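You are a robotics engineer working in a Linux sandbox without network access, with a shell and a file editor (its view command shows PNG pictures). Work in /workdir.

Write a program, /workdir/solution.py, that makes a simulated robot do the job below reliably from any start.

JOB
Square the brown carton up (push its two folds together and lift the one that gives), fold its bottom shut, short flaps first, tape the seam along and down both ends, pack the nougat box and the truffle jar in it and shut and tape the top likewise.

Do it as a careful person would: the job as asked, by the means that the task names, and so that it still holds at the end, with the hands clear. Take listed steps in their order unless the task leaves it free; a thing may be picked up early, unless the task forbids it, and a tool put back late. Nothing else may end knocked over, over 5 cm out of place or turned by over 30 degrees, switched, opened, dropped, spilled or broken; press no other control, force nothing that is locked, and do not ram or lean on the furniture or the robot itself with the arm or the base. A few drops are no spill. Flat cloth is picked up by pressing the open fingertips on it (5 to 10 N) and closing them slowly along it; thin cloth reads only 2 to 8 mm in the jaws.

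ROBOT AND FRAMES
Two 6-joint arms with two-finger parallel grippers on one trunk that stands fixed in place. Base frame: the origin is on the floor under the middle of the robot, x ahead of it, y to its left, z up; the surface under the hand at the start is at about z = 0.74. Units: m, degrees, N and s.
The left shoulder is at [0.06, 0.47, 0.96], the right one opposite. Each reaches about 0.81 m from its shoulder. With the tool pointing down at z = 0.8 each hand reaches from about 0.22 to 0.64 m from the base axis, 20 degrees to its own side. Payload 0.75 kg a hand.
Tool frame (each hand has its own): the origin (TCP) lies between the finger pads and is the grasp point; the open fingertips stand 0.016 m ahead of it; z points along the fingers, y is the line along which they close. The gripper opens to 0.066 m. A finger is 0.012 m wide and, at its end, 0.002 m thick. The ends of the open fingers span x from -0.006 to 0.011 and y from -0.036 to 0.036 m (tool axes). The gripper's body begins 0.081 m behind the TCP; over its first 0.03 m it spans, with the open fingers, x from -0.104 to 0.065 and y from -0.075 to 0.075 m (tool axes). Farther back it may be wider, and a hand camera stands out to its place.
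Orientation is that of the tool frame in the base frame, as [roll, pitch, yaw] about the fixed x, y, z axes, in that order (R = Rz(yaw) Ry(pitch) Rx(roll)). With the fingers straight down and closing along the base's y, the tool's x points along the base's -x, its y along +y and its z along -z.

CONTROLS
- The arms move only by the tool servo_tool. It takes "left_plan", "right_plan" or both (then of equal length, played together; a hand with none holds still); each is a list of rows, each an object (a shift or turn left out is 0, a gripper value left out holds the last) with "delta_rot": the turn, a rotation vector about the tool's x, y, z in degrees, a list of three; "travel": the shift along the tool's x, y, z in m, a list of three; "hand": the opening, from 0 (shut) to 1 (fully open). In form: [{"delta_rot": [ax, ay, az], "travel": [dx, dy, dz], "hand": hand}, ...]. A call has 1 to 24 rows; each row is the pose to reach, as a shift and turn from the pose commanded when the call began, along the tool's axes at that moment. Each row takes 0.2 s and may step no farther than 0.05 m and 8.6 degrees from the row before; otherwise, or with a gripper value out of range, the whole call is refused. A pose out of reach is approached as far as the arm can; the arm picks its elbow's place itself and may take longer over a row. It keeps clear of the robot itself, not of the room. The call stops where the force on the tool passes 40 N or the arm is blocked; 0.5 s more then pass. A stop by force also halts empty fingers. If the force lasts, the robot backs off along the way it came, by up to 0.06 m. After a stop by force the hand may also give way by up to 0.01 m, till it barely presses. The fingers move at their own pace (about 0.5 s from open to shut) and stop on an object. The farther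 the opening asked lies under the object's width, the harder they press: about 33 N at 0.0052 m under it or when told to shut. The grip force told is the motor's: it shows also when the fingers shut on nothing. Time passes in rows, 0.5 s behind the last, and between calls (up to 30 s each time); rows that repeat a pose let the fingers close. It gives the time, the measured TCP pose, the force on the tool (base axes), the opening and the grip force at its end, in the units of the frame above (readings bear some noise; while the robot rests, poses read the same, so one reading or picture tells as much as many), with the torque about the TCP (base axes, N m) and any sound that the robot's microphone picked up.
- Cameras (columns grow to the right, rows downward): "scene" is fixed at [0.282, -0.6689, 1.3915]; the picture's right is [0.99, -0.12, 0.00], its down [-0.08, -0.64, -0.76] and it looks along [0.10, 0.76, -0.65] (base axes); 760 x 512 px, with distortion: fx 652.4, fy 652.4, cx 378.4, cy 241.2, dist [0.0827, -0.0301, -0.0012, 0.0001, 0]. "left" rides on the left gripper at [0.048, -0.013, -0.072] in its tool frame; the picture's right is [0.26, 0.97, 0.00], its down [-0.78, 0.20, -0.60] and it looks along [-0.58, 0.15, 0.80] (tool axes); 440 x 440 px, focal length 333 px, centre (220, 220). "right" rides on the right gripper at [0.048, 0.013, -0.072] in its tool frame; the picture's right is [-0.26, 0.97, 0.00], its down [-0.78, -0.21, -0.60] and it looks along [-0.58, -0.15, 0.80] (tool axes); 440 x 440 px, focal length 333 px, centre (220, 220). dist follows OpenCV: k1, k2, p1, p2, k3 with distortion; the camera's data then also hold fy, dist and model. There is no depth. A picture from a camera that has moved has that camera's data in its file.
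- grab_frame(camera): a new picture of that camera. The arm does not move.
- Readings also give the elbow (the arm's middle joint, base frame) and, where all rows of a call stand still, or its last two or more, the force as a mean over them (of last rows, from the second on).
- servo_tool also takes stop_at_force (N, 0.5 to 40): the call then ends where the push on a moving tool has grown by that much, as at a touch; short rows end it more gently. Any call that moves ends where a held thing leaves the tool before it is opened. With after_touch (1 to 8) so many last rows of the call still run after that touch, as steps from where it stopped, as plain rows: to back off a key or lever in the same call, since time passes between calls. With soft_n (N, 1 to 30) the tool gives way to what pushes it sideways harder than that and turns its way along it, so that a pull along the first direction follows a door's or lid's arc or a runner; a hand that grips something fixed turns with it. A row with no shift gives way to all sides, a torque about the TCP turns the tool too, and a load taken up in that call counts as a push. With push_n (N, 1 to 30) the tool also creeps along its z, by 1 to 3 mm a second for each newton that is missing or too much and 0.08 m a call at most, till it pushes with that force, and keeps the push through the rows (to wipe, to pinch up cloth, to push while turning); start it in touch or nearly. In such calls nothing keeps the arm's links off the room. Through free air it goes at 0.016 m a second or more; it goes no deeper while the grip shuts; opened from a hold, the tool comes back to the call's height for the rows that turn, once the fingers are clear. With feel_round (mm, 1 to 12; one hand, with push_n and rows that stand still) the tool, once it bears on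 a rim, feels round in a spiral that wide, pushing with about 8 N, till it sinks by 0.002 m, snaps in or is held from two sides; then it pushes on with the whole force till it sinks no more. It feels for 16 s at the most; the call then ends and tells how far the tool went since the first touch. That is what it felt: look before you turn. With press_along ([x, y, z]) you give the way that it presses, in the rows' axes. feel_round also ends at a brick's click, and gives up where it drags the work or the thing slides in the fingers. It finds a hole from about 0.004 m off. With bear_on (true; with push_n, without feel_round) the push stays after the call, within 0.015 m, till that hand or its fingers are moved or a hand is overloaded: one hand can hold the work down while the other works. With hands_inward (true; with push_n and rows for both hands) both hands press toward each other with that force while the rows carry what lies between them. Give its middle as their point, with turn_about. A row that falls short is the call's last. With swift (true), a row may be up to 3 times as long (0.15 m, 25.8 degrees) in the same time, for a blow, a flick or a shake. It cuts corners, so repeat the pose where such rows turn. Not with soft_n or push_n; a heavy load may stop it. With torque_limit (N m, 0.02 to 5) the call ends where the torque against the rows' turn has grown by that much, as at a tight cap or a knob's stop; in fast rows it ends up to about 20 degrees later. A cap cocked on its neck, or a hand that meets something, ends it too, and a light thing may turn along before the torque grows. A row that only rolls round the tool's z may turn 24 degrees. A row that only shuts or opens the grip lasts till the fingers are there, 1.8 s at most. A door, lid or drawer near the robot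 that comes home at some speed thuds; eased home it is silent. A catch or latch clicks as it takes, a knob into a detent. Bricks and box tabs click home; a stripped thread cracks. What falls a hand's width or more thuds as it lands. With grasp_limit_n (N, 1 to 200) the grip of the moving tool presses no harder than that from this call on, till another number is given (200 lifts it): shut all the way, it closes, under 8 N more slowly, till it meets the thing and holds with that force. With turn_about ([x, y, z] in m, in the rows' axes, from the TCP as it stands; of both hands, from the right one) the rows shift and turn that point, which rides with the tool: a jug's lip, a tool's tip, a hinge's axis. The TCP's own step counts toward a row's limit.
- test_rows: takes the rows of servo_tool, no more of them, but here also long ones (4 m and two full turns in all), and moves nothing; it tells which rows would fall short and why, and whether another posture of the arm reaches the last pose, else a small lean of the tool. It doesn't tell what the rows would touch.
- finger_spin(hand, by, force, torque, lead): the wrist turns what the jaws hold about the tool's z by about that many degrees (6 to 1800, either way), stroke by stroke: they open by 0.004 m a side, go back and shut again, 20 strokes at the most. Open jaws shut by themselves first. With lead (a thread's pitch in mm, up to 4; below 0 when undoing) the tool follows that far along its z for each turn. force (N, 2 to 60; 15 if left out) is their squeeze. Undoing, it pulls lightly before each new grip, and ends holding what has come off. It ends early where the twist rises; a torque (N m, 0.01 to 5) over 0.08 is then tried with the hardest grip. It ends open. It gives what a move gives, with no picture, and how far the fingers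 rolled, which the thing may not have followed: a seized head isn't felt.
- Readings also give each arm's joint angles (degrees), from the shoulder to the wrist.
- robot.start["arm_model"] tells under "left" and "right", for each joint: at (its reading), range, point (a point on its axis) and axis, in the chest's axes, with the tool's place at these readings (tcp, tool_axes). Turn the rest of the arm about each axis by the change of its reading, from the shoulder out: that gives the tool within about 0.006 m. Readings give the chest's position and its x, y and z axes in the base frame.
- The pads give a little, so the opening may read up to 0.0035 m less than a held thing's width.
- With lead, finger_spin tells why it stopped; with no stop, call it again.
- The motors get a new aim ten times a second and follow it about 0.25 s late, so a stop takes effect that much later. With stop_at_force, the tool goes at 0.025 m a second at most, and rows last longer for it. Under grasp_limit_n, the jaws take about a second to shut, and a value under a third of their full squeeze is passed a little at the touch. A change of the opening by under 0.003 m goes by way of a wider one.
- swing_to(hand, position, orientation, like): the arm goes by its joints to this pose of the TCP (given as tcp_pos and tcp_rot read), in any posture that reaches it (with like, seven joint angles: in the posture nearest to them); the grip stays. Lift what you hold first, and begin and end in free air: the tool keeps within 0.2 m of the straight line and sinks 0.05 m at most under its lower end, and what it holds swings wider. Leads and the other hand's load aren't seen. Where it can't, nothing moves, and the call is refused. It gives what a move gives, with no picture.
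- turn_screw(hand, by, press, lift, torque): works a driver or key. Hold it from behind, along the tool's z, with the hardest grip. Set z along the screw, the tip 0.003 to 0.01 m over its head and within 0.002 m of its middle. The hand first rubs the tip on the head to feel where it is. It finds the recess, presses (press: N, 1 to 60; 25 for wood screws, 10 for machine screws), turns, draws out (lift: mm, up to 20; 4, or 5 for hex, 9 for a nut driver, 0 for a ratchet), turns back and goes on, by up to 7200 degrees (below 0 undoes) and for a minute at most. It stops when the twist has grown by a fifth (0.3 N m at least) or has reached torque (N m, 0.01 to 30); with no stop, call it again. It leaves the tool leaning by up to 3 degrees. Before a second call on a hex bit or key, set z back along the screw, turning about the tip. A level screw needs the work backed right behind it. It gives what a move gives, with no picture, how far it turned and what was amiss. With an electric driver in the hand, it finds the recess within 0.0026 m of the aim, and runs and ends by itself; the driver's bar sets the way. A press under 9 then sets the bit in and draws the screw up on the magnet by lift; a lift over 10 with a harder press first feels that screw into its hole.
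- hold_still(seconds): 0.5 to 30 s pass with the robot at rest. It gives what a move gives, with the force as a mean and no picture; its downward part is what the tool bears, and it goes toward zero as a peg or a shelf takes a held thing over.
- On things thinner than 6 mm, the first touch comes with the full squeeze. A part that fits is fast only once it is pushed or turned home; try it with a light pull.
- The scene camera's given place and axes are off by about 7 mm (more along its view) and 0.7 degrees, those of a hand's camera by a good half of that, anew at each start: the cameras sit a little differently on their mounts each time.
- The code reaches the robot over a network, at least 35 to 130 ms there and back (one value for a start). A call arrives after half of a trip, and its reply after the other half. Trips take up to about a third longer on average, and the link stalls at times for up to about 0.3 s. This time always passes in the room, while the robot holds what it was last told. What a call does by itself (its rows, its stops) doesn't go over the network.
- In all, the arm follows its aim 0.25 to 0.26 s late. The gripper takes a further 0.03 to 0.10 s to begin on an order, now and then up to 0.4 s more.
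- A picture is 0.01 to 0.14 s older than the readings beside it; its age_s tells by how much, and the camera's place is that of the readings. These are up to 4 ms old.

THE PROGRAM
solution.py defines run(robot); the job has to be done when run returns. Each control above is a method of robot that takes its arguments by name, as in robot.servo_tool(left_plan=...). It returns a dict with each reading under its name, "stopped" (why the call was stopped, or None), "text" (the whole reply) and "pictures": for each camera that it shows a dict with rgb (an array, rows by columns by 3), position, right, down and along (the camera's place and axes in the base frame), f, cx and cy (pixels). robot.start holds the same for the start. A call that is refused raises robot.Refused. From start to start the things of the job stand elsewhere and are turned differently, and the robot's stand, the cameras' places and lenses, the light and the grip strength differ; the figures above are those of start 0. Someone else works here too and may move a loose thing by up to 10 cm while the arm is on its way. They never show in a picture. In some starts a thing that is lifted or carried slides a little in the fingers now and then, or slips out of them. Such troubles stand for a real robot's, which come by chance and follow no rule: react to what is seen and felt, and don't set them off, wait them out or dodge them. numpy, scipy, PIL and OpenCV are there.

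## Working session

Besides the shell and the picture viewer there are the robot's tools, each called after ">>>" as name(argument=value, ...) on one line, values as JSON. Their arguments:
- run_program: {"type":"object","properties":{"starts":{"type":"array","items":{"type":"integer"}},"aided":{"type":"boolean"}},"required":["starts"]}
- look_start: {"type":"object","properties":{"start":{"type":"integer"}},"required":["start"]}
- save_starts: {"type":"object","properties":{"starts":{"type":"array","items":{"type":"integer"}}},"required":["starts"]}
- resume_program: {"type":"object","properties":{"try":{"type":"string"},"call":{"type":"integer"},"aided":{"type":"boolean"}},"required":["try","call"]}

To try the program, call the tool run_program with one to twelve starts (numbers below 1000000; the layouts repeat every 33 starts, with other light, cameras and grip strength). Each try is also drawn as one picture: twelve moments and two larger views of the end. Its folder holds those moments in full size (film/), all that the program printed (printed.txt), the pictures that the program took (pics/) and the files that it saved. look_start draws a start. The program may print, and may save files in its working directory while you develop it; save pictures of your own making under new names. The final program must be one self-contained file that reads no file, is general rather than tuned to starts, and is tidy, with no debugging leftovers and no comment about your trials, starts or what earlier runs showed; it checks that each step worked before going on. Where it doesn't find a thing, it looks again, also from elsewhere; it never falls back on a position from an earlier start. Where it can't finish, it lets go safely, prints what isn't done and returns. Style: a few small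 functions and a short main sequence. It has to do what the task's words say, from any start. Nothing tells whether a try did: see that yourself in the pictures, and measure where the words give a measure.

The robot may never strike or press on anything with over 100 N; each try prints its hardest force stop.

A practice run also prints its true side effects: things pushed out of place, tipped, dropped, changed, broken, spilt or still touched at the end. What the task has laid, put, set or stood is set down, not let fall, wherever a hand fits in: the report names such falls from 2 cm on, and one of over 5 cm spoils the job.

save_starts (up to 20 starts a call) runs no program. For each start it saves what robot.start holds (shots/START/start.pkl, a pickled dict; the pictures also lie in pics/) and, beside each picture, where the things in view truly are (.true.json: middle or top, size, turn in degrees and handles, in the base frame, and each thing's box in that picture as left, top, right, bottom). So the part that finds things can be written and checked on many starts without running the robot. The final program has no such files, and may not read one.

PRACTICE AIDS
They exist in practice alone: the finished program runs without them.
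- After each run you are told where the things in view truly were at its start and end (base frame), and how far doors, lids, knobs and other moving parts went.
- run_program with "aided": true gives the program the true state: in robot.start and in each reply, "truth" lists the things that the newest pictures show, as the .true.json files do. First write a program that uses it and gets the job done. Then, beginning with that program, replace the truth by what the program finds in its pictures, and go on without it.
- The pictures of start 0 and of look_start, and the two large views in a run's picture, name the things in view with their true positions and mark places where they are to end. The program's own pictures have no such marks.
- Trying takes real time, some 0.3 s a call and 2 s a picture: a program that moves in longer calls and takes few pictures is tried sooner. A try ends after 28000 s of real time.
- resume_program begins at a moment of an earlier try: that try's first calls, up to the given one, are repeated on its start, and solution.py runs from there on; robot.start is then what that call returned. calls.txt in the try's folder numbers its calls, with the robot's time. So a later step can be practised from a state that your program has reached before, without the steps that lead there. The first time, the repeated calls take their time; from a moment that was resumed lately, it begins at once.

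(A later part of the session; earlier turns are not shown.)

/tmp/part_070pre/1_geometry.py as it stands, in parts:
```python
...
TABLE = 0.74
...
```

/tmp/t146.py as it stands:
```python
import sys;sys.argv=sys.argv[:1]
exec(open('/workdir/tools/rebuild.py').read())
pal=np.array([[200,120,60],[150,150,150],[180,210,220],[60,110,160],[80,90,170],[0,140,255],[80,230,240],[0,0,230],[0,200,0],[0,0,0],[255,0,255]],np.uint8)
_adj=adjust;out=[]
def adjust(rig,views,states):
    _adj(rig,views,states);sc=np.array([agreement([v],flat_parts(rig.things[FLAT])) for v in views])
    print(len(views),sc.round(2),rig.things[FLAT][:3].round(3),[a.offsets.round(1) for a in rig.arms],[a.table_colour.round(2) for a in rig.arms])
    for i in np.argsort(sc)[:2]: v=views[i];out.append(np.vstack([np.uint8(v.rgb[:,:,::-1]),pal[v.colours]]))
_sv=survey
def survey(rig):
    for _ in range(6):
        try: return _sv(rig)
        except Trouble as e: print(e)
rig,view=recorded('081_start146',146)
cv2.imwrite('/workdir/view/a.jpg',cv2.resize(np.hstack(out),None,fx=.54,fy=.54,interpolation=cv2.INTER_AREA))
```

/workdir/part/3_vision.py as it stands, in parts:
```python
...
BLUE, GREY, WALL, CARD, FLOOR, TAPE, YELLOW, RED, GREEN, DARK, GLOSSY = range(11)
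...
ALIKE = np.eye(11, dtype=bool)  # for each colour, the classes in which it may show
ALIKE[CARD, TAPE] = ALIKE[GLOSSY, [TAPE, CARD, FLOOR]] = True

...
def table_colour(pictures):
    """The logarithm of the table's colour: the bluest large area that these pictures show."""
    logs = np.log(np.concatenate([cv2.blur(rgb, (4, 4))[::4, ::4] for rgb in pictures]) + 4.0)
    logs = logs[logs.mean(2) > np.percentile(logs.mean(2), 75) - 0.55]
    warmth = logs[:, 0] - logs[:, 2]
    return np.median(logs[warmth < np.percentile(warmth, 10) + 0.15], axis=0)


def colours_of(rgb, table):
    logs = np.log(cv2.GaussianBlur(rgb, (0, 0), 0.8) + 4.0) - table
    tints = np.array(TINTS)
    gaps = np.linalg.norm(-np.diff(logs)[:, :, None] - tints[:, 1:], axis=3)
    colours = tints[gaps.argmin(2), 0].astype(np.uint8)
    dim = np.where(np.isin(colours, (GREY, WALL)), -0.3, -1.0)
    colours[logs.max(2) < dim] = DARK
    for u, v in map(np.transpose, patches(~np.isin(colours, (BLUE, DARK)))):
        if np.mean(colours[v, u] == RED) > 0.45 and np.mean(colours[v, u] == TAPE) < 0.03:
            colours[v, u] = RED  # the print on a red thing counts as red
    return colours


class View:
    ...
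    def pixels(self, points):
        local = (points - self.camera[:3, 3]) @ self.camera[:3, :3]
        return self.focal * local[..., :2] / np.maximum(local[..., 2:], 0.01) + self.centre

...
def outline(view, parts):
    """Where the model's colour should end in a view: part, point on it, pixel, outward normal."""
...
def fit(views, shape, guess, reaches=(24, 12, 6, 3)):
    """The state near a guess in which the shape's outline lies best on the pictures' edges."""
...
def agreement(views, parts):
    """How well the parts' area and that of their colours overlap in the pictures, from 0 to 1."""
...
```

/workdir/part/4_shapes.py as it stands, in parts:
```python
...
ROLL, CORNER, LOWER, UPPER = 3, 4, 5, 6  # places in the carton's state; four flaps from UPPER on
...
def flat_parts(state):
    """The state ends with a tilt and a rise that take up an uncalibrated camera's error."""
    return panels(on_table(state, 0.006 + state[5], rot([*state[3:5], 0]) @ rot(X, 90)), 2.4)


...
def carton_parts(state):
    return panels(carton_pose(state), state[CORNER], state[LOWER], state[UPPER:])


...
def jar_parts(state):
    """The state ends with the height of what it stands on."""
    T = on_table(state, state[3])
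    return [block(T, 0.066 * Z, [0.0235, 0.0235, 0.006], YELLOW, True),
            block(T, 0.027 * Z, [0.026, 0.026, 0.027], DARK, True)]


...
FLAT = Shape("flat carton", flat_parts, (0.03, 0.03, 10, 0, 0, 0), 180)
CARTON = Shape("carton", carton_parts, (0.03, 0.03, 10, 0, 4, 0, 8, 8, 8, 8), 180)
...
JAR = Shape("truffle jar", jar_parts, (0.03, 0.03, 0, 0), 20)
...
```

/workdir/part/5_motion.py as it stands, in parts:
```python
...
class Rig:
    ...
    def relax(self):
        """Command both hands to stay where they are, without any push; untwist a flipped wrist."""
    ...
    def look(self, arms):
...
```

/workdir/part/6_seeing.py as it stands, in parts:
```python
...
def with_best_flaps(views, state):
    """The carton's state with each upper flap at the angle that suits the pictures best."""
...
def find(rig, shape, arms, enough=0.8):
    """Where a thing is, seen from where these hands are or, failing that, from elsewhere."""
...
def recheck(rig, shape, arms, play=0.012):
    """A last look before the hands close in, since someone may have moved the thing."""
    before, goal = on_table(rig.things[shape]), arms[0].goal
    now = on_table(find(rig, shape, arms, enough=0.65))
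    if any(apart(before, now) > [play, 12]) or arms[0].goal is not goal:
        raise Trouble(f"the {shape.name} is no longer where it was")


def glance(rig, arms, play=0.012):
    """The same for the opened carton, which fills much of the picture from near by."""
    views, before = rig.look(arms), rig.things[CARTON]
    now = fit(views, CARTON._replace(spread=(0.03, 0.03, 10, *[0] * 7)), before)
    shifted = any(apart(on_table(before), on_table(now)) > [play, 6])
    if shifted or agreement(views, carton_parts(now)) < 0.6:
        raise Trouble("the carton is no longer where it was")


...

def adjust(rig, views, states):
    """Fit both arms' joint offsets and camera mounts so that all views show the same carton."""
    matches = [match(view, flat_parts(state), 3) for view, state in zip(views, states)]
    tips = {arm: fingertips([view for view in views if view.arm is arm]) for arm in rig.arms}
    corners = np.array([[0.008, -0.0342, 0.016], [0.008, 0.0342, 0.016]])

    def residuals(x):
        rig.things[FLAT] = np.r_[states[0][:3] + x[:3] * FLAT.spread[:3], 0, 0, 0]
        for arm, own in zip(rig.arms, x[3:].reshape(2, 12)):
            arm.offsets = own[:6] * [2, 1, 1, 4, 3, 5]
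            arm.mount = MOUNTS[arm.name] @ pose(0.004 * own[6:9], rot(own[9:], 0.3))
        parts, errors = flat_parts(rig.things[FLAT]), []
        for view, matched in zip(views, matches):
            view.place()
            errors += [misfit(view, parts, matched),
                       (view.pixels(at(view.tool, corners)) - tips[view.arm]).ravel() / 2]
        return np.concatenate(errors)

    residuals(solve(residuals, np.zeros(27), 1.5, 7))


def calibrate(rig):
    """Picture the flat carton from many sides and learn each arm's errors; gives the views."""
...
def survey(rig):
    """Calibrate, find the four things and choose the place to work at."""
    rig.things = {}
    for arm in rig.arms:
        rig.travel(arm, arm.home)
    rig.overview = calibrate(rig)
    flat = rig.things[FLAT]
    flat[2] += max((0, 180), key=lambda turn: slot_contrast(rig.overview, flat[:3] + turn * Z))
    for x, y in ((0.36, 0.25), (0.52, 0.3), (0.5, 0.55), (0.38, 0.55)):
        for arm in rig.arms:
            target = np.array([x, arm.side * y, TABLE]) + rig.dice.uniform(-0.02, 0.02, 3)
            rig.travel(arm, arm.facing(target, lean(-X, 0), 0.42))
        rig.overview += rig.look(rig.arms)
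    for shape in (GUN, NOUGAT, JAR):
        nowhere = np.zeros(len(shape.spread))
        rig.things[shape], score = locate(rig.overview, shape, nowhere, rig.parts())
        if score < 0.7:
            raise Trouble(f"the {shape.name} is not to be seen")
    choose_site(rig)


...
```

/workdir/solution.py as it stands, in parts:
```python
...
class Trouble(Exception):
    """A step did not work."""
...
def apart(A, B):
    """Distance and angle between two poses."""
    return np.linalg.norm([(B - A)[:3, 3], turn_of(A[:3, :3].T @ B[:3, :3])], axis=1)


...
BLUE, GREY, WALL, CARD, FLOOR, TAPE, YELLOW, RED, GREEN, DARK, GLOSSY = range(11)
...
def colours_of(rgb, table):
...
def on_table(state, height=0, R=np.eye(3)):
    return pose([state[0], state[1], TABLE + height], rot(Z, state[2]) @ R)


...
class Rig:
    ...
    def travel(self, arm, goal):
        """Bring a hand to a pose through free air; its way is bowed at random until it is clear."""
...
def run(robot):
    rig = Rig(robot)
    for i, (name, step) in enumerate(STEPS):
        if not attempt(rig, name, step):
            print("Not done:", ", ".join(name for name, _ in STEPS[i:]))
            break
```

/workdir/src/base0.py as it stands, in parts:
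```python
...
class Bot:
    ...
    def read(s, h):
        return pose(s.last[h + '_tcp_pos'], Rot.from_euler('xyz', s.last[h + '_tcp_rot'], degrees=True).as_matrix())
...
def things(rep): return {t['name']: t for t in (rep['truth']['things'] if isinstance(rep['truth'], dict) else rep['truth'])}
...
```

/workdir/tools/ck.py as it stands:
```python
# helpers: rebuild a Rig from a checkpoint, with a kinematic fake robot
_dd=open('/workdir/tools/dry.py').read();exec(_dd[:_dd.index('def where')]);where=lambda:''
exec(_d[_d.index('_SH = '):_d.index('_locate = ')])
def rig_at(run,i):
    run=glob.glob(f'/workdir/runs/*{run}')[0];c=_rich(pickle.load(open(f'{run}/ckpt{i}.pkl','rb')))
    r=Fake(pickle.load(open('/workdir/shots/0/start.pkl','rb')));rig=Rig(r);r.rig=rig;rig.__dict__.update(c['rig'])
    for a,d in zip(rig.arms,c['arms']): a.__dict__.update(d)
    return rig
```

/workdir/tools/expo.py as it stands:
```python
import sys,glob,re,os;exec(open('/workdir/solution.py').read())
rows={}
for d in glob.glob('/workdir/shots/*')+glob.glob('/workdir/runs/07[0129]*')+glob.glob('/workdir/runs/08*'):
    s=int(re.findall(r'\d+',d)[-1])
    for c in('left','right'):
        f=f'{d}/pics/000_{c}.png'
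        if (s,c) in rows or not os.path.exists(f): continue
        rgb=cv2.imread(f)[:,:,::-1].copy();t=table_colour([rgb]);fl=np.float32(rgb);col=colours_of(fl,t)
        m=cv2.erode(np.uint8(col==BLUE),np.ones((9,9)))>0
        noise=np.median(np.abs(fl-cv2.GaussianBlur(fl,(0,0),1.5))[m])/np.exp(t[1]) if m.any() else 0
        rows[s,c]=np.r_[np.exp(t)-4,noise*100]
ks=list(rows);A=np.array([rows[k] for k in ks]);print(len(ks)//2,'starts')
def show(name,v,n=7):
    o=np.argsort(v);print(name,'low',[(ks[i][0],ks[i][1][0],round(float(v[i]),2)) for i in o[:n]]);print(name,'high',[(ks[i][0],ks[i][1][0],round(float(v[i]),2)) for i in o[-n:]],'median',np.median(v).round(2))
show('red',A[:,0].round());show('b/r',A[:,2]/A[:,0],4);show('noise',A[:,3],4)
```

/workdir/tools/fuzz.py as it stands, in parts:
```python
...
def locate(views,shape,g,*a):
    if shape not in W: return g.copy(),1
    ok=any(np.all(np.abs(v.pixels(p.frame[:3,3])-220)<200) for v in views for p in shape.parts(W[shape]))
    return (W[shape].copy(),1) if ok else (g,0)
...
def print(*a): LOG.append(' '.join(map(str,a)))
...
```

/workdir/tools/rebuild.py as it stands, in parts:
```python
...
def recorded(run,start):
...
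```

```bash
cd /workdir && cat > /tmp/t146b.py <<'E'
src=open('/tmp/t146.py').read().replace("    print(len(views)","    0 and print(len(views)");exec(src)
pickle.dump((rig.site,{n:[view(n),view(n+1)] for n in()}),open('/tmp/x.pkl','wb'))
out=[]
for yellow in (False,True):
    ALIKE[CARD,YELLOW]=yellow
    st=np.r_[rig.site,-25,0,90,90,np.zeros(4)]
    for n in (808,814,836,850,872,878):
        vs=[view(n),view(n+1)]
        if n in(836,872): st[UPPER::2]=-62
        s,sc=locate(vs,CARTON,st);s,sc=locate(vs,CARTON,with_best_flaps(vs,s));print(yellow,n,s.round(2),round(sc,3));st=s
        if not yellow and n in(836,850,872):
            for v in vs:
                im=np.uint8(v.rgb[:,:,::-1]).copy()
                for p in outline(v,carton_parts(s))[2]: cv2.circle(im,tuple(int(x) for x in p),2,(0,0,255),-1)
                out.append(np.vstack([im,pal[v.colours]]))
cv2.imwrite('/workdir/view/a.jpg',cv2.resize(np.hstack(out),None,fx=.66,fy=.66,interpolation=cv2.INTER_AREA))
E
OMP_NUM_THREADS=1 python3 /tmp/t146b.py
```

```text
the views of the flat carton disagree
the views of the flat carton disagree
the views of the flat carton disagree
False 808 [  0.38  -0.02 -24.84   0.    90.19  90.     0.51   0.32   0.55   1.35] 0.979
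False 814 [  0.38  -0.02 -24.77   0.    90.02  90.     0.77   0.59   0.26   1.57] 0.979
False 836 [  0.38  -0.02 -25.3    0.    90.64  90.   -63.78  -1.05   7.3    1.75] 0.92
False 850 [  0.38  -0.02 -25.46   0.    90.64  90.   -63.9   -0.85   6.16   1.25] 0.937
False 872 [  0.38  -0.02 -25.32   0.    90.34  90.   -65.44  -0.64 -64.24   0.52] 0.938
False 878 [  0.38  -0.02 -25.21   0.    90.72  90.   -65.31  -1.04   6.43   1.78] 0.933
True 808 [  0.38  -0.02 -24.84   0.    90.19  90.     0.51   0.32   0.55   1.35] 0.979
True 814 [  0.38  -0.02 -24.77   0.    90.02  90.     0.77   0.59   0.26   1.57] 0.979
True 836 [  0.38  -0.02 -25.3    0.    90.77  90.   -63.85  -1.17   6.58   1.89] 0.926
True 850 [  0.38  -0.02 -25.36   0.    90.56  90.   -63.88  -0.91   8.75   1.29] 0.939
True 872 [  0.38  -0.02 -25.25   0.    90.25  90.   -65.31  -0.63 -63.95   0.5 ] 0.939
True 878 [  0.38  -0.02 -25.25   0.    90.79  90.   -65.31  -1.06   6.52   1.77] 0.933
```

View /workdir/view/a.jpg

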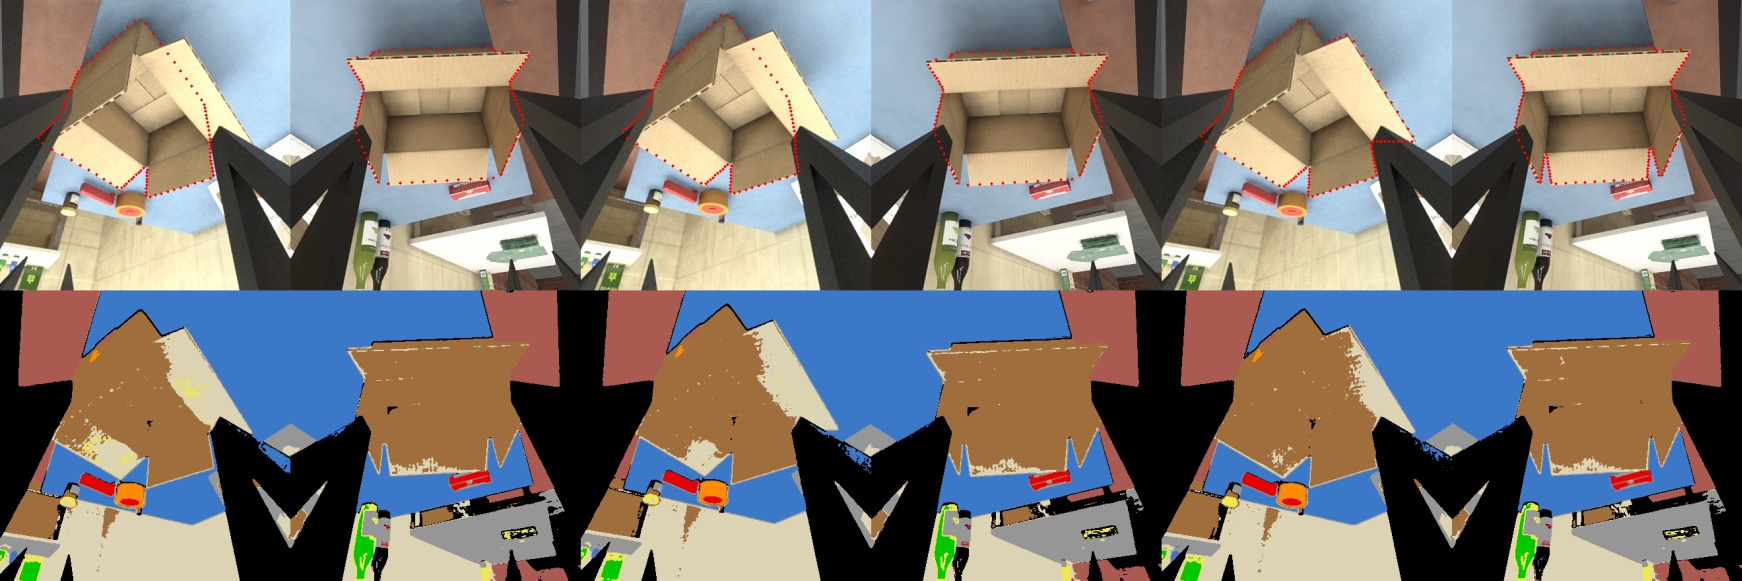

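```bash
cd /workdir && python3 - <<'E'
exec(open('/workdir/solution.py').read())
for f,t,box in(('836_left',[5.2,5.35,5.45],(60,260,90,370)),('878_left',[5.2,5.35,5.45],(60,260,90,370)),('837_right',[5.09,5.21,5.3],(90,275,120,330))):
    im=np.float32(cv2.imread(f'runs/081_start146/pics/{f}.png')[:,:,::-1]);c=colours_of(im,np.array(t));b=cv2.GaussianBlur(im,(0,0),.8)
    m=cv2.erode(np.uint8(c==WALL),np.ones((3,3)))>0;k=np.zeros_like(m);k[box[0]:box[1],box[2]:box[3]]=1
    print(f,'flap',np.percentile(b[m&k],[5,25,50,95],axis=0).round().tolist(),'wall',np.percentile(b[330:][m[330:]],[50,95],axis=0).round().tolist())
E
```

```text
836_left flap [[252.0, 236.0, 185.0], [253.0, 241.0, 189.0], [254.0, 245.0, 193.0], [255.0, 254.0, 207.0]] wall [[244.0, 230.0, 186.0], [255.0, 252.0, 210.0]]
878_left flap [[252.0, 233.0, 184.0], [253.0, 237.0, 186.0], [254.0, 241.0, 190.0], [255.0, 252.0, 202.0]] wall [[236.0, 223.0, 181.0], [254.0, 244.0, 203.0]]
837_right flap [[236.0, 208.0, 164.0], [239.0, 210.0, 166.0], [240.0, 212.0, 167.0], [243.0, 215.0, 171.0]] wall [[215.0, 201.0, 164.0], [233.0, 220.0, 182.0]]
```

```bash
cd /workdir && python3 - <<'E'
p='part/3_vision.py';s=open(p).read()
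s=s.replace('ALIKE[CARD, TAPE] = ALIKE','ALIKE[CARD, [TAPE, YELLOW]] = ALIKE')
s=s.replace('''    colours[logs.max(2) < dim] = DARK
''','''    colours[logs.max(2) < dim] = DARK
    colours[(colours == WALL) & (rgb[..., 0] > 250)] = CARD  # overexposed card turns pale
''')
open(p,'w').write(s)
p='part/6_seeing.py';s=open(p).read()
s=s.replace('''    adjust(rig, views, states)
    rig.relax()
    if min(agreement([view], flat_parts(rig.things[FLAT])) for view in views) < 0.92:
''','''    alone = [agreement([view], flat_parts(state)) for view, state in zip(views, states)]
    adjust(rig, views, states)
    rig.relax()
    together = [agreement([view], flat_parts(rig.things[FLAT])) for view in views]
    if np.subtract(alone, together).max() > 0.07:
''')
open(p,'w').write(s)
E
tools/mk.sh final; cat > /tmp/t146c.py <<'E'
import sys;gain=float(sys.argv[1]);import cv2,numpy as np
_r=cv2.imread
import pickle;_l=pickle.load
def up(a): return np.uint8(np.clip(a*gain,0,255))
cv2.imread=lambda f:up(_r(f))
def load(f):
    d=_l(f)
    if 'pictures' in d:
        for p in d['pictures'].values(): p['rgb']=up(p['rgb'])
    return d
pickle.load=load
exec(open('/tmp/t146.py').read().replace("[a.table_colour.round(2) for a in rig.arms]","").replace("def survey(rig):","def survey(rig):\n    for _ in range(3):\n        try: rig.things={};calibrate(rig)\n        except Trouble as e: print(e)").replace("sc.round(2)","sc.min().round(2)"))
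print({k.name:v.round(3) for k,v in rig.things.items()})
st=np.r_[rig.site,-25,0,90,90,np.zeros(4)]
for n in (814,836,850,872,878):
    vs=[view(n),view(n+1)]
    if n in(836,872): st[UPPER::2]=-62
    s,sc=locate(vs,CARTON,st);s,sc=locate(vs,CARTON,with_best_flaps(vs,s));print(n,s[UPPER:].round(),round(sc,3));st=s
E
(OMP_NUM_THREADS=1 python3 /tmp/t146c.py 1 > /tmp/g1.txt 2>&1 &  OMP_NUM_THREADS=1 python3 /tmp/t146c.py 1.1 > /tmp/g2.txt 2>&1; wait); cat /tmp/g1.txt /tmp/g2.txt
```

```text
1568 solution.py
03:57:21
24 0.99 [  0.448  -0.051 -90.248] [array([-0.8,  0.5, -0.4,  1.1,  0.9,  0.6]), array([ 0.1,  0.4, -0.3, -0.7,  2.5, -2. ])]
24 0.99 [  0.449  -0.052 -90.537] [array([-0.8,  0.5, -0.4,  1.2,  0.8,  0.9]), array([ 0.1,  0.4, -0.3, -0.7,  2.5, -1.8])]
24 0.98 [  0.448  -0.051 -90.255] [array([-0.8,  0.5, -0.3,  1.1,  0.9,  0.6]), array([ 0.1,  0.5, -0.3, -0.7,  2.5, -2. ])]
24 0.98 [  0.448  -0.051 -90.419] [array([-0.7,  0.4, -0.3,  1.1,  0.8,  0.8]), array([ 0.1,  0.5, -0.4, -0.7,  2.5, -1.8])]
the truffle jar is not to be seen
the flat carton is not to be seen
the flat carton is not to be seen
the flat carton is not to be seen
the flat carton is not to be seen
the flat carton is not to be seen
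{}
Traceback (most recent call last):
  File "/tmp/t146c.py", line 18, in <module>
    s,sc=locate(vs,CARTON,st);s,sc=locate(vs,CARTON,with_best_flaps(vs,s));print(n,s[UPPER:].round(),round(sc,3));st=s
         ~~~~~~^^^^^^^^^^^^^^
  File "<string>", line 425, in locate
  File "<string>", line 376, in fit
ValueError: operands could not be broadcast together with shapes (9,) (10,) 
24 0.99 [  0.448  -0.051 -90.263] [array([-0.8,  0.5, -0.4,  1.1,  0.9,  0.6]), array([ 0.1,  0.5, -0.3, -0.7,  2.5, -1.9])]
23 0.99 [  0.449  -0.051 -90.538] [array([-0.8,  0.6, -0.5,  1.2,  0.9,  0.9]), array([ 0. ,  0.4, -0.3, -0.7,  2.5, -1.8])]
the flat carton is not to be seen
the flat carton is not to be seen
22 0.97 [   0.45    -0.049 -272.296] [array([-0.7,  0.7, -0.3,  1.3,  0.9,  2.9]), array([ 0.1,  0.5, -0.7, -0.5,  2.4,  0.5])]
the truffle jar is not to be seen
the flat carton is not to be seen
the flat carton is not to be seen
the flat carton is not to be seen
the flat carton is not to be seen
{}
Traceback (most recent call last):
  File "/tmp/t146c.py", line 18, in <module>
    s,sc=locate(vs,CARTON,st);s,sc=locate(vs,CARTON,with_best_flaps(vs,s));print(n,s[UPPER:].round(),round(sc,3));st=s
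         ~~~~~~^^^^^^^^^^^^^^
  File "<string>", line 425, in locate
  File "<string>", line 376, in fit
ValueError: operands could not be broadcast together with shapes (9,) (10,) 
```

>>> save_starts(starts=[200,201,202,203,204,205,206,207,208,209,210,211,212,213,214,215,216,217,218,219])

```text
shots/200: start.pkl, pics/000_scene.true.json, pics/000_right.true.json, pics/000_left.true.json
shots/201: start.pkl, pics/000_scene.true.json, pics/000_right.true.json, pics/000_left.true.json
shots/202: start.pkl, pics/000_scene.true.json, pics/000_right.true.json, pics/000_left.true.json
shots/203: start.pkl, pics/000_scene.true.json, pics/000_right.true.json, pics/000_left.true.json
shots/204: start.pkl, pics/000_scene.true.json, pics/000_right.true.json, pics/000_left.true.json
shots/205: start.pkl, pics/000_scene.true.json, pics/000_right.true.json, pics/000_left.true.json
shots/206: start.pkl, pics/000_scene.true.json, pics/000_right.true.json, pics/000_left.true.json
shots/207: start.pkl, pics/000_scene.true.json, pics/000_right.true.json, pics/000_left.true.json
shots/208: start.pkl, pics/000_scene.true.json, pics/000_right.true.json, pics/000_left.true.json
shots/209: start.pkl, pics/000_scene.true.json, pics/000_right.true.json, pics/000_left.true.json
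shots/210: start.pkl, pics/000_scene.true.json, pics/000_right.true.json, pics/000_left.true.json
shots/211: start.pkl, pics/000_scene.true.json, pics/000_right.true.json, pics/000_left.true.json
shots/212: start.pkl, pics/000_scene.true.json, pics/000_right.true.json, pics/000_left.true.json
shots/213: start.pkl, pics/000_scene.true.json, pics/000_right.true.json, pics/000_left.true.json
shots/214: start.pkl, pics/000_scene.true.json, pics/000_right.true.json, pics/000_left.true.json
shots/215: start.pkl, pics/000_scene.true.json, pics/000_right.true.json, pics/000_left.true.json
shots/216: start.pkl, pics/000_scene.true.json, pics/000_right.true.json, pics/000_left.true.json
shots/217: start.pkl, pics/000_scene.true.json, pics/000_right.true.json, pics/000_left.true.json
shots/218: start.pkl, pics/000_scene.true.json, pics/000_right.true.json, pics/000_left.true.json
shots/219: start.pkl, pics/000_scene.true.json, pics/000_right.true.json, pics/000_left.true.json
```

>>> save_starts(starts=[220,221,222,223,224,225,226,227,228,229,230,231,232,233,234,235,236,237,238,239])

```text
shots/220: start.pkl, pics/000_scene.true.json, pics/000_right.true.json, pics/000_left.true.json
shots/221: start.pkl, pics/000_scene.true.json, pics/000_right.true.json, pics/000_left.true.json
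shots/222: start.pkl, pics/000_scene.true.json, pics/000_right.true.json, pics/000_left.true.json
shots/223: start.pkl, pics/000_scene.true.json, pics/000_right.true.json, pics/000_left.true.json
shots/224: start.pkl, pics/000_scene.true.json, pics/000_right.true.json, pics/000_left.true.json
shots/225: start.pkl, pics/000_scene.true.json, pics/000_right.true.json, pics/000_left.true.json
shots/226: start.pkl, pics/000_scene.true.json, pics/000_right.true.json, pics/000_left.true.json
shots/227: start.pkl, pics/000_scene.true.json, pics/000_right.true.json, pics/000_left.true.json
shots/228: start.pkl, pics/000_scene.true.json, pics/000_right.true.json, pics/000_left.true.json
shots/229: start.pkl, pics/000_scene.true.json, pics/000_right.true.json, pics/000_left.true.json
shots/230: start.pkl, pics/000_scene.true.json, pics/000_right.true.json, pics/000_left.true.json
shots/231: start.pkl, pics/000_scene.true.json, pics/000_right.true.json, pics/000_left.true.json
shots/232: start.pkl, pics/000_scene.true.json, pics/000_right.true.json, pics/000_left.true.json
shots/233: start.pkl, pics/000_scene.true.json, pics/000_right.true.json, pics/000_left.true.json
shots/234: start.pkl, pics/000_scene.true.json, pics/000_right.true.json, pics/000_left.true.json
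shots/235: start.pkl, pics/000_scene.true.json, pics/000_right.true.json, pics/000_left.true.json
shots/236: start.pkl, pics/000_scene.true.json, pics/000_right.true.json, pics/000_left.true.json
shots/237: start.pkl, pics/000_scene.true.json, pics/000_right.true.json, pics/000_left.true.json
shots/238: start.pkl, pics/000_scene.true.json, pics/000_right.true.json, pics/000_left.true.json
shots/239: start.pkl, pics/000_scene.true.json, pics/000_right.true.json, pics/000_left.true.json
```

>>> save_starts(starts=[240,241,242,243,244,245,246,247,248,249,250,251,252,253,254,255,256,257,258,259])

```text
shots/240: start.pkl, pics/000_scene.true.json, pics/000_right.true.json, pics/000_left.true.json
shots/241: start.pkl, pics/000_scene.true.json, pics/000_right.true.json, pics/000_left.true.json
shots/242: start.pkl, pics/000_scene.true.json, pics/000_right.true.json, pics/000_left.true.json
shots/243: start.pkl, pics/000_scene.true.json, pics/000_right.true.json, pics/000_left.true.json
shots/244: start.pkl, pics/000_scene.true.json, pics/000_right.true.json, pics/000_left.true.json
shots/245: start.pkl, pics/000_scene.true.json, pics/000_right.true.json, pics/000_left.true.json
shots/246: start.pkl, pics/000_scene.true.json, pics/000_right.true.json, pics/000_left.true.json
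shots/247: start.pkl, pics/000_scene.true.json, pics/000_right.true.json, pics/000_left.true.json
shots/248: start.pkl, pics/000_scene.true.json, pics/000_right.true.json, pics/000_left.true.json
shots/249: start.pkl, pics/000_scene.true.json, pics/000_right.true.json, pics/000_left.true.json
shots/250: start.pkl, pics/000_scene.true.json, pics/000_right.true.json, pics/000_left.true.json
shots/251: start.pkl, pics/000_scene.true.json, pics/000_right.true.json, pics/000_left.true.json
shots/252: start.pkl, pics/000_scene.true.json, pics/000_right.true.json, pics/000_left.true.json
shots/253: start.pkl, pics/000_scene.true.json, pics/000_right.true.json, pics/000_left.true.json
shots/254: start.pkl, pics/000_scene.true.json, pics/000_right.true.json, pics/000_left.true.json
shots/255: start.pkl, pics/000_scene.true.json, pics/000_right.true.json, pics/000_left.true.json
shots/256: start.pkl, pics/000_scene.true.json, pics/000_right.true.json, pics/000_left.true.json
shots/257: start.pkl, pics/000_scene.true.json, pics/000_right.true.json, pics/000_left.true.json
shots/258: start.pkl, pics/000_scene.true.json, pics/000_right.true.json, pics/000_left.true.json
shots/259: start.pkl, pics/000_scene.true.json, pics/000_right.true.json, pics/000_left.true.json
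```

>>> save_starts(starts=[260,261,262,263,264,265,266,267,268,269,270,271,272,273,274,275,276,277,278,279])

```text
shots/260: start.pkl, pics/000_scene.true.json, pics/000_right.true.json, pics/000_left.true.json
shots/261: start.pkl, pics/000_scene.true.json, pics/000_right.true.json, pics/000_left.true.json
shots/262: start.pkl, pics/000_scene.true.json, pics/000_right.true.json, pics/000_left.true.json
shots/263: start.pkl, pics/000_scene.true.json, pics/000_right.true.json, pics/000_left.true.json
shots/264: start.pkl, pics/000_scene.true.json, pics/000_right.true.json, pics/000_left.true.json
shots/265: start.pkl, pics/000_scene.true.json, pics/000_right.true.json, pics/000_left.true.json
shots/266: start.pkl, pics/000_scene.true.json, pics/000_right.true.json, pics/000_left.true.json
shots/267: start.pkl, pics/000_scene.true.json, pics/000_right.true.json, pics/000_left.true.json
shots/268: start.pkl, pics/000_scene.true.json, pics/000_right.true.json, pics/000_left.true.json
shots/269: start.pkl, pics/000_scene.true.json, pics/000_right.true.json, pics/000_left.true.json
shots/270: start.pkl, pics/000_scene.true.json, pics/000_right.true.json, pics/000_left.true.json
shots/271: start.pkl, pics/000_scene.true.json, pics/000_right.true.json, pics/000_left.true.json
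shots/272: start.pkl, pics/000_scene.true.json, pics/000_right.true.json, pics/000_left.true.json
shots/273: start.pkl, pics/000_scene.true.json, pics/000_right.true.json, pics/000_left.true.json
shots/274: start.pkl, pics/000_scene.true.json, pics/000_right.true.json, pics/000_left.true.json
shots/275: start.pkl, pics/000_scene.true.json, pics/000_right.true.json, pics/000_left.true.json
shots/276: start.pkl, pics/000_scene.true.json, pics/000_right.true.json, pics/000_left.true.json
shots/277: start.pkl, pics/000_scene.true.json, pics/000_right.true.json, pics/000_left.true.json
shots/278: start.pkl, pics/000_scene.true.json, pics/000_right.true.json, pics/000_left.true.json
shots/279: start.pkl, pics/000_scene.true.json, pics/000_right.true.json, pics/000_left.true.json
```

>>> save_starts(starts=[280,281,282,283,284,285,286,287,288,289,290,291,292,293,294,295,296,297,298,299])

```text
shots/280: start.pkl, pics/000_scene.true.json, pics/000_right.true.json, pics/000_left.true.json
shots/281: start.pkl, pics/000_scene.true.json, pics/000_right.true.json, pics/000_left.true.json
shots/282: start.pkl, pics/000_scene.true.json, pics/000_right.true.json, pics/000_left.true.json
shots/283: start.pkl, pics/000_scene.true.json, pics/000_right.true.json, pics/000_left.true.json
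shots/284: start.pkl, pics/000_scene.true.json, pics/000_right.true.json, pics/000_left.true.json
shots/285: start.pkl, pics/000_scene.true.json, pics/000_right.true.json, pics/000_left.true.json
shots/286: start.pkl, pics/000_scene.true.json, pics/000_right.true.json, pics/000_left.true.json
shots/287: start.pkl, pics/000_scene.true.json, pics/000_right.true.json, pics/000_left.true.json
shots/288: start.pkl, pics/000_scene.true.json, pics/000_right.true.json, pics/000_left.true.json
shots/289: start.pkl, pics/000_scene.true.json, pics/000_right.true.json, pics/000_left.true.json
shots/290: start.pkl, pics/000_scene.true.json, pics/000_right.true.json, pics/000_left.true.json
shots/291: start.pkl, pics/000_scene.true.json, pics/000_right.true.json, pics/000_left.true.json
shots/292: start.pkl, pics/000_scene.true.json, pics/000_right.true.json, pics/000_left.true.json
shots/293: start.pkl, pics/000_scene.true.json, pics/000_right.true.json, pics/000_left.true.json
shots/294: start.pkl, pics/000_scene.true.json, pics/000_right.true.json, pics/000_left.true.json
shots/295: start.pkl, pics/000_scene.true.json, pics/000_right.true.json, pics/000_left.true.json
shots/296: start.pkl, pics/000_scene.true.json, pics/000_right.true.json, pics/000_left.true.json
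shots/297: start.pkl, pics/000_scene.true.json, pics/000_right.true.json, pics/000_left.true.json
shots/298: start.pkl, pics/000_scene.true.json, pics/000_right.true.json, pics/000_left.true.json
shots/299: start.pkl, pics/000_scene.true.json, pics/000_right.true.json, pics/000_left.true.json
```

>>> save_starts(starts=[300,301,302,303,304,305,306,307,308,309,310,311,312,313,314,315,316,317,318,319])

```text
shots/300: start.pkl, pics/000_scene.true.json, pics/000_right.true.json, pics/000_left.true.json
shots/301: start.pkl, pics/000_scene.true.json, pics/000_right.true.json, pics/000_left.true.json
shots/302: start.pkl, pics/000_scene.true.json, pics/000_right.true.json, pics/000_left.true.json
shots/303: start.pkl, pics/000_scene.true.json, pics/000_right.true.json, pics/000_left.true.json
shots/304: start.pkl, pics/000_scene.true.json, pics/000_right.true.json, pics/000_left.true.json
shots/305: start.pkl, pics/000_scene.true.json, pics/000_right.true.json, pics/000_left.true.json
shots/306: start.pkl, pics/000_scene.true.json, pics/000_right.true.json, pics/000_left.true.json
shots/307: start.pkl, pics/000_scene.true.json, pics/000_right.true.json, pics/000_left.true.json
shots/308: start.pkl, pics/000_scene.true.json, pics/000_right.true.json, pics/000_left.true.json
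shots/309: start.pkl, pics/000_scene.true.json, pics/000_right.true.json, pics/000_left.true.json
shots/310: start.pkl, pics/000_scene.true.json, pics/000_right.true.json, pics/000_left.true.json
shots/311: start.pkl, pics/000_scene.true.json, pics/000_right.true.json, pics/000_left.true.json
shots/312: start.pkl, pics/000_scene.true.json, pics/000_right.true.json, pics/000_left.true.json
shots/313: start.pkl, pics/000_scene.true.json, pics/000_right.true.json, pics/000_left.true.json
shots/314: start.pkl, pics/000_scene.true.json, pics/000_right.true.json, pics/000_left.true.json
shots/315: start.pkl, pics/000_scene.true.json, pics/000_right.true.json, pics/000_left.true.json
shots/316: start.pkl, pics/000_scene.true.json, pics/000_right.true.json, pics/000_left.true.json
shots/317: start.pkl, pics/000_scene.true.json, pics/000_right.true.json, pics/000_left.true.json
shots/318: start.pkl, pics/000_scene.true.json, pics/000_right.true.json, pics/000_left.true.json
shots/319: start.pkl, pics/000_scene.true.json, pics/000_right.true.json, pics/000_left.true.json
```

```bash
cd /workdir && cat > /tmp/t146d.py <<'E'
import sys;sys.argv=sys.argv[:1]
exec(open('/workdir/tools/rebuild.py').read())
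_sv=survey
def survey(rig):
    for _ in range(78): rig.look([0])
    try: _sv(rig)
    except Trouble as e: print(e)
rig,view=recorded('081_start146',146)
print({k.name:v.round(3) for k,v in rig.things.items()})
for s in (rig.things[JAR],fit(rig.overview,JAR,np.array([.421,-.276,0,0]))):
    print(s.round(3),agreement(rig.overview,jar_parts(s)),np.round([agreement([v],jar_parts(s)) for v in rig.overview],2))
pal=np.array([[200,120,60],[150,150,150],[180,210,220],[60,110,160],[80,90,170],[0,140,255],[80,230,240],[0,0,230],[0,200,0],[0,0,0],[255,0,255]],np.uint8)
out=[]
for v in rig.overview:
    u,w=v.pixels(np.r_[s[:2],TABLE+.06]).astype(int)
    if 45<u<395 and 45<w<395: out.append(np.vstack([a[w-45:w+45,u-45:u+45] for a in(np.uint8(v.rgb[:,:,::-1]),pal[v.colours])]))
cv2.imwrite('/workdir/view/a.jpg',np.hstack(out))
E
(OMP_NUM_THREADS=1 python3 /tmp/t146d.py & OMP_NUM_THREADS=1 python3 tools/expo.py > /tmp/e.txt; wait); cat /tmp/e.txt
```

```text
the truffle jar is not to be seen
{'flat carton': array([  0.448,  -0.051, -90.43 ,   0.   ,   0.   ,   0.   ]), 'tape gun': array([ 0.628, -0.443, 10.055]), 'nougat box': array([  0.452,   0.288, -61.906,   0.   ]), 'truffle jar': array([ 0.413, -0.277,  0.   ,  0.   ])}
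[ 0.413 -0.277  0.     0.   ] 0.6888289907157832 [0.49 0.39 0.   0.9  0.   0.28 0.84 0.39 0.   0.   0.36 0.   0.   0.   0.   0.   0.91 0.   0.   0.91 0.   0.78 0.37 0.21 0.   0.95 0.   0.96 0.   0.   0.   0.  ]
[ 0.413 -0.277  0.     0.   ] 0.6864330637915543 [0.49 0.39 0.   0.89 0.   0.28 0.83 0.39 0.   0.   0.35 0.   0.   0.   0.   0.   0.91 0.   0.   0.91 0.   0.78 0.37 0.21 0.   0.95 0.   0.96 0.   0.   0.   0.  ]
213 starts
red low [(105, 'r', 80.0), (309, 'r', 87.0), (226, 'r', 87.0), (135, 'r', 88.0), (222, 'r', 90.0), (315, 'r', 90.0), (204, 'r', 92.0)]
red high [(152, 'l', 165.0), (221, 'l', 166.0), (238, 'l', 168.0), (146, 'l', 174.0), (270, 'l', 174.0), (268, 'r', 180.0), (210, 'l', 189.0)] median 120.0
b/r low [(154, 'r', 0.95), (8, 'r', 1.07), (219, 'r', 1.08), (103, 'r', 1.11)]
b/r high [(297, 'l', 1.53), (307, 'r', 1.56), (267, 'l', 1.59), (4, 'l', 1.61)] median 1.31
noise low [(142, 'l', 0.25), (221, 'l', 0.26), (15, 'l', 0.26), (5, 'l', 0.27)]
noise high [(105, 'r', 1.25), (255, 'r', 1.27), (118, 'r', 1.28), (226, 'r', 1.33)] median 0.56
```

View /workdir/view/a.jpg

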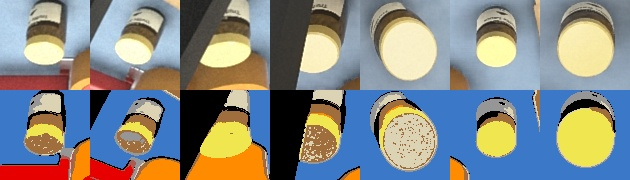

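```bash
cd /workdir && cat >> /tmp/t146d.py <<'E'
for v in rig.overview:
    u,w=v.pixels(np.r_[s[:2],TABLE+.072]).astype(int)
    if 3<u<436 and 3<w<436 and v.colours[w,u]!=DARK:
        c=v.rgb[w-2:w+3,u-2:u+3].mean((0,1));l=np.log(c+4)-v.arm.table_colour;print(v.arm.name,(u,w),c.round(),(-np.diff(l)).round(2),l[1].round(2))
E
OMP_NUM_THREADS=1 python3 /tmp/t146d.py | tail -n +5 | sed 's/np.int64//g'; python3 - <<'E'
import glob
exec(open('/workdir/solution.py').read())
for run in('081_start146','081_start152','079_start142','071_start115','081_start149','070_start105','081_start135','081_start148','081_start154','079_start139'):
  for c in('left','right'):
    fs=sorted(glob.glob(f'/workdir/runs/{run}/pics/[01]??_{c}.png'))[:18];ims=[cv2.imread(f)[:,:,::-1].copy() for f in fs];t=table_colour(ims[:2])
    b=np.concatenate([cv2.blur(i,(3,3)) for i in ims]);w=np.vstack([im[cv2.erode(np.uint8(colours_of(np.float32(im),t)==WALL),np.ones((15,15)))>0] for im in ims])
    print(run[4:],c[0],(np.exp(t)-4).round(),'white',np.percentile(b,99.8,axis=(0,1)),'wall',np.percentile(np.log(w[:,1]+4.)-t[1],[50,90,99]).round(2))
E
```

```text
left ((159), (343)) [254. 254. 208.] [0.14 0.3 ] 0.21
left ((95), (283)) [253. 253. 221.] [0.14 0.24] 0.2
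left ((55), (313)) [253. 253. 185.] [0.14 0.41] 0.2
left ((420), (229)) [254. 254. 214.] [0.14 0.27] 0.21
left ((428), (84)) [254. 254. 222.] [0.14 0.24] 0.21
left ((424), (124)) [252. 253. 231.] [0.14 0.19] 0.2
right ((435), (26)) [254. 254. 175.] [0.12 0.46] 0.34
right ((46), (303)) [216. 213. 152.] [0.13 0.42] 0.17
right ((99), (379)) [251. 241. 194.] [0.16 0.3 ] 0.29
right ((281), (390)) [249. 240. 201.] [0.16 0.27] 0.29
right ((226), (233)) [255. 254. 173.] [0.12 0.47] 0.34
right ((209), (116)) [248. 235. 169.] [0.18 0.42] 0.27
start146 l [178. 206. 229.] white [255. 255. 255.] wall [-0.01  0.07  0.11]
start146 r [158. 179. 197.] white [255. 255. 255.] wall [0.03 0.1  0.14]
start152 l [146. 166. 186.] white [255. 255. 254.] wall [0.04 0.13 0.26]
start152 r [114. 130. 142.] white [224. 216. 201.] wall [0.11 0.23 0.27]
start142 l [163. 186. 208.] white [255. 255. 255.] wall [0.03 0.12 0.16]
start142 r [108. 129. 146.] white [191. 191. 183.] wall [-0.02  0.07  0.11]
start115 l [149. 166. 184.] white [255. 250. 244.] wall [-0.04  0.04  0.1 ]
start115 r [163. 179. 196.] white [255. 254. 244.] wall [0.04 0.11 0.15]
start149 l [144. 167. 193.] white [255. 254. 254.] wall [0.02 0.14 0.29]
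start149 r [131. 151. 176.] white [254. 253. 253.] wall [0.12 0.21 0.25]
start105 l [123. 137. 151.] white [254. 244. 227.] wall [0.13 0.24 0.36]
start105 r [ 80.  90. 100.] white [168. 160. 150.] wall [0.21 0.29 0.34]
start135 l [114. 131. 151.] white [223. 214. 209.] wall [0.08 0.18 0.25]
start135 r [ 90. 110. 133.] white [177. 183. 188.] wall [0.02 0.12 0.16]
start148 l [118. 137. 157.] white [227. 217. 210.] wall [0.02 0.18 0.3 ]
start148 r [114. 131. 150.] white [218. 207. 199.] wall [0.05 0.11 0.14]
start154 l [109. 131. 157.] white [207. 210. 213.] wall [0.01 0.12 0.19]
start154 r [127. 117. 121.] white [247. 198. 173.] wall [0.13 0.2  0.27]
start139 l [109. 130. 151.] white [210. 211. 208.] wall [0.04 0.13 0.23]
start139 r [121. 135. 152.] white [225. 213. 204.] wall [0.04 0.08 0.16]
```

```bash
cd /workdir && python3 - <<'E'
p='part/3_vision.py';s=open(p).read()
s=s.replace('''(rgb[..., 0] > 250)] = CARD  # overexposed card turns pale''','''(rgb[..., 0] > 244)] = YELLOW  # glare bleaches lid and card''')
open(p,'w').write(s)
p='part/6_seeing.py';s=open(p).read()
a=s.index('    before, goal = on_table(rig.things[shape]), arms[0].goal');b=s.index('def glance')
s=s[:a]+'''    before, goals = on_table(rig.things[shape]), [arm.goal for arm in arms]
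    now = on_table(find(rig, shape, arms, enough=0.65))
    if any(apart(before, now) > [play, 12]):
        raise Trouble(f"the {shape.name} is no longer where it was")
    for arm, goal in zip(arms, goals):
        if arm.goal is not goal:
            rig.travel(arm, goal)


'''+s[b:]
s=s.replace('''        if score < 0.7:
            raise Trouble(f"the {shape.name} is not to be seen")''','''        if score < 0.55:
            raise Trouble(f"the {shape.name} is not to be seen")''')
open(p,'w').write(s)
E
tools/mk.sh final; awk 'length>100' solution.py; diff final_v5.py solution.py | grep -c '^>' ; cat > /tmp/reg.py <<'E'
import sys;runs=sys.argv[1:];sys.argv=sys.argv[:1]
exec(open('/workdir/tools/rebuild.py').read())
_sv=survey;_lo=locate
def locate(views,shape,*a):
    r=_lo(views,shape,*a)
    if len(views)>20: print('  ',shape.name,r[0][:3].round(3),round(r[1],2),end='')
    return r
for run in runs:
    def survey(rig):
        for _ in range(78*('146' in run)): rig.look([0])
        _sv(rig)
    print(run,end='');rig,view=recorded(run,int(run.split('start')[1]));print('  ',rig.things[FLAT][:3].round(3))
    if '146' in run:
        st=np.r_[rig.site,-25,0,90,90,np.zeros(4)]
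        for n in (814,836,850,872,878):
            vs=[view(n),view(n+1)]
            if n in(836,872): st[UPPER::2]=-62
            s,sc=locate(vs,CARTON,st);s,sc=locate(vs,CARTON,with_best_flaps(vs,s));print(n,s[UPPER:].round(),round(sc,3));st=s
E
(OMP_NUM_THREADS=1 python3 /tmp/reg.py 081_start146 > /tmp/g1.txt 2>&1 &  OMP_NUM_THREADS=1 python3 /tmp/reg.py 081_start135 079_start136 > /tmp/g2.txt 2>&1; wait); cat /tmp/g1.txt /tmp/g2.txt
```

```text
1571 solution.py
04:25:31
11
081_start146   tape gun [ 0.628 -0.443 10.083] 0.95   nougat box [  0.451   0.288 -61.891] 0.98   truffle jar [ 0.414 -0.277  0.   ] 0.9   [  0.448  -0.051 -90.416]
814 [1. 1. 0. 1.] 0.98
836 [-63.  -1. -61.  -0.] 0.973
850 [-63.  -0. -61.   0.] 0.972
872 [-64.  -0. -62.   0.] 0.969
878 [-64.  -1. -62.   0.] 0.971
081_start135   tape gun [ 0.643 -0.387 -0.158] 0.89   nougat box [  0.397   0.363 -80.102] 0.86   truffle jar [ 0.407 -0.203  0.   ] 0.87   [  0.329   0.097 -72.839]
079_start136   tape gun [ 0.56  -0.413 18.052] 0.89   nougat box [ 0.377  0.286 17.939] 0.96   truffle jar [ 0.346 -0.242  0.   ] 0.95   [  0.342   0.012 -65.764]
```

```bash
cd /workdir && cp solution.py final_v6.py
```

```text
(no output)
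```

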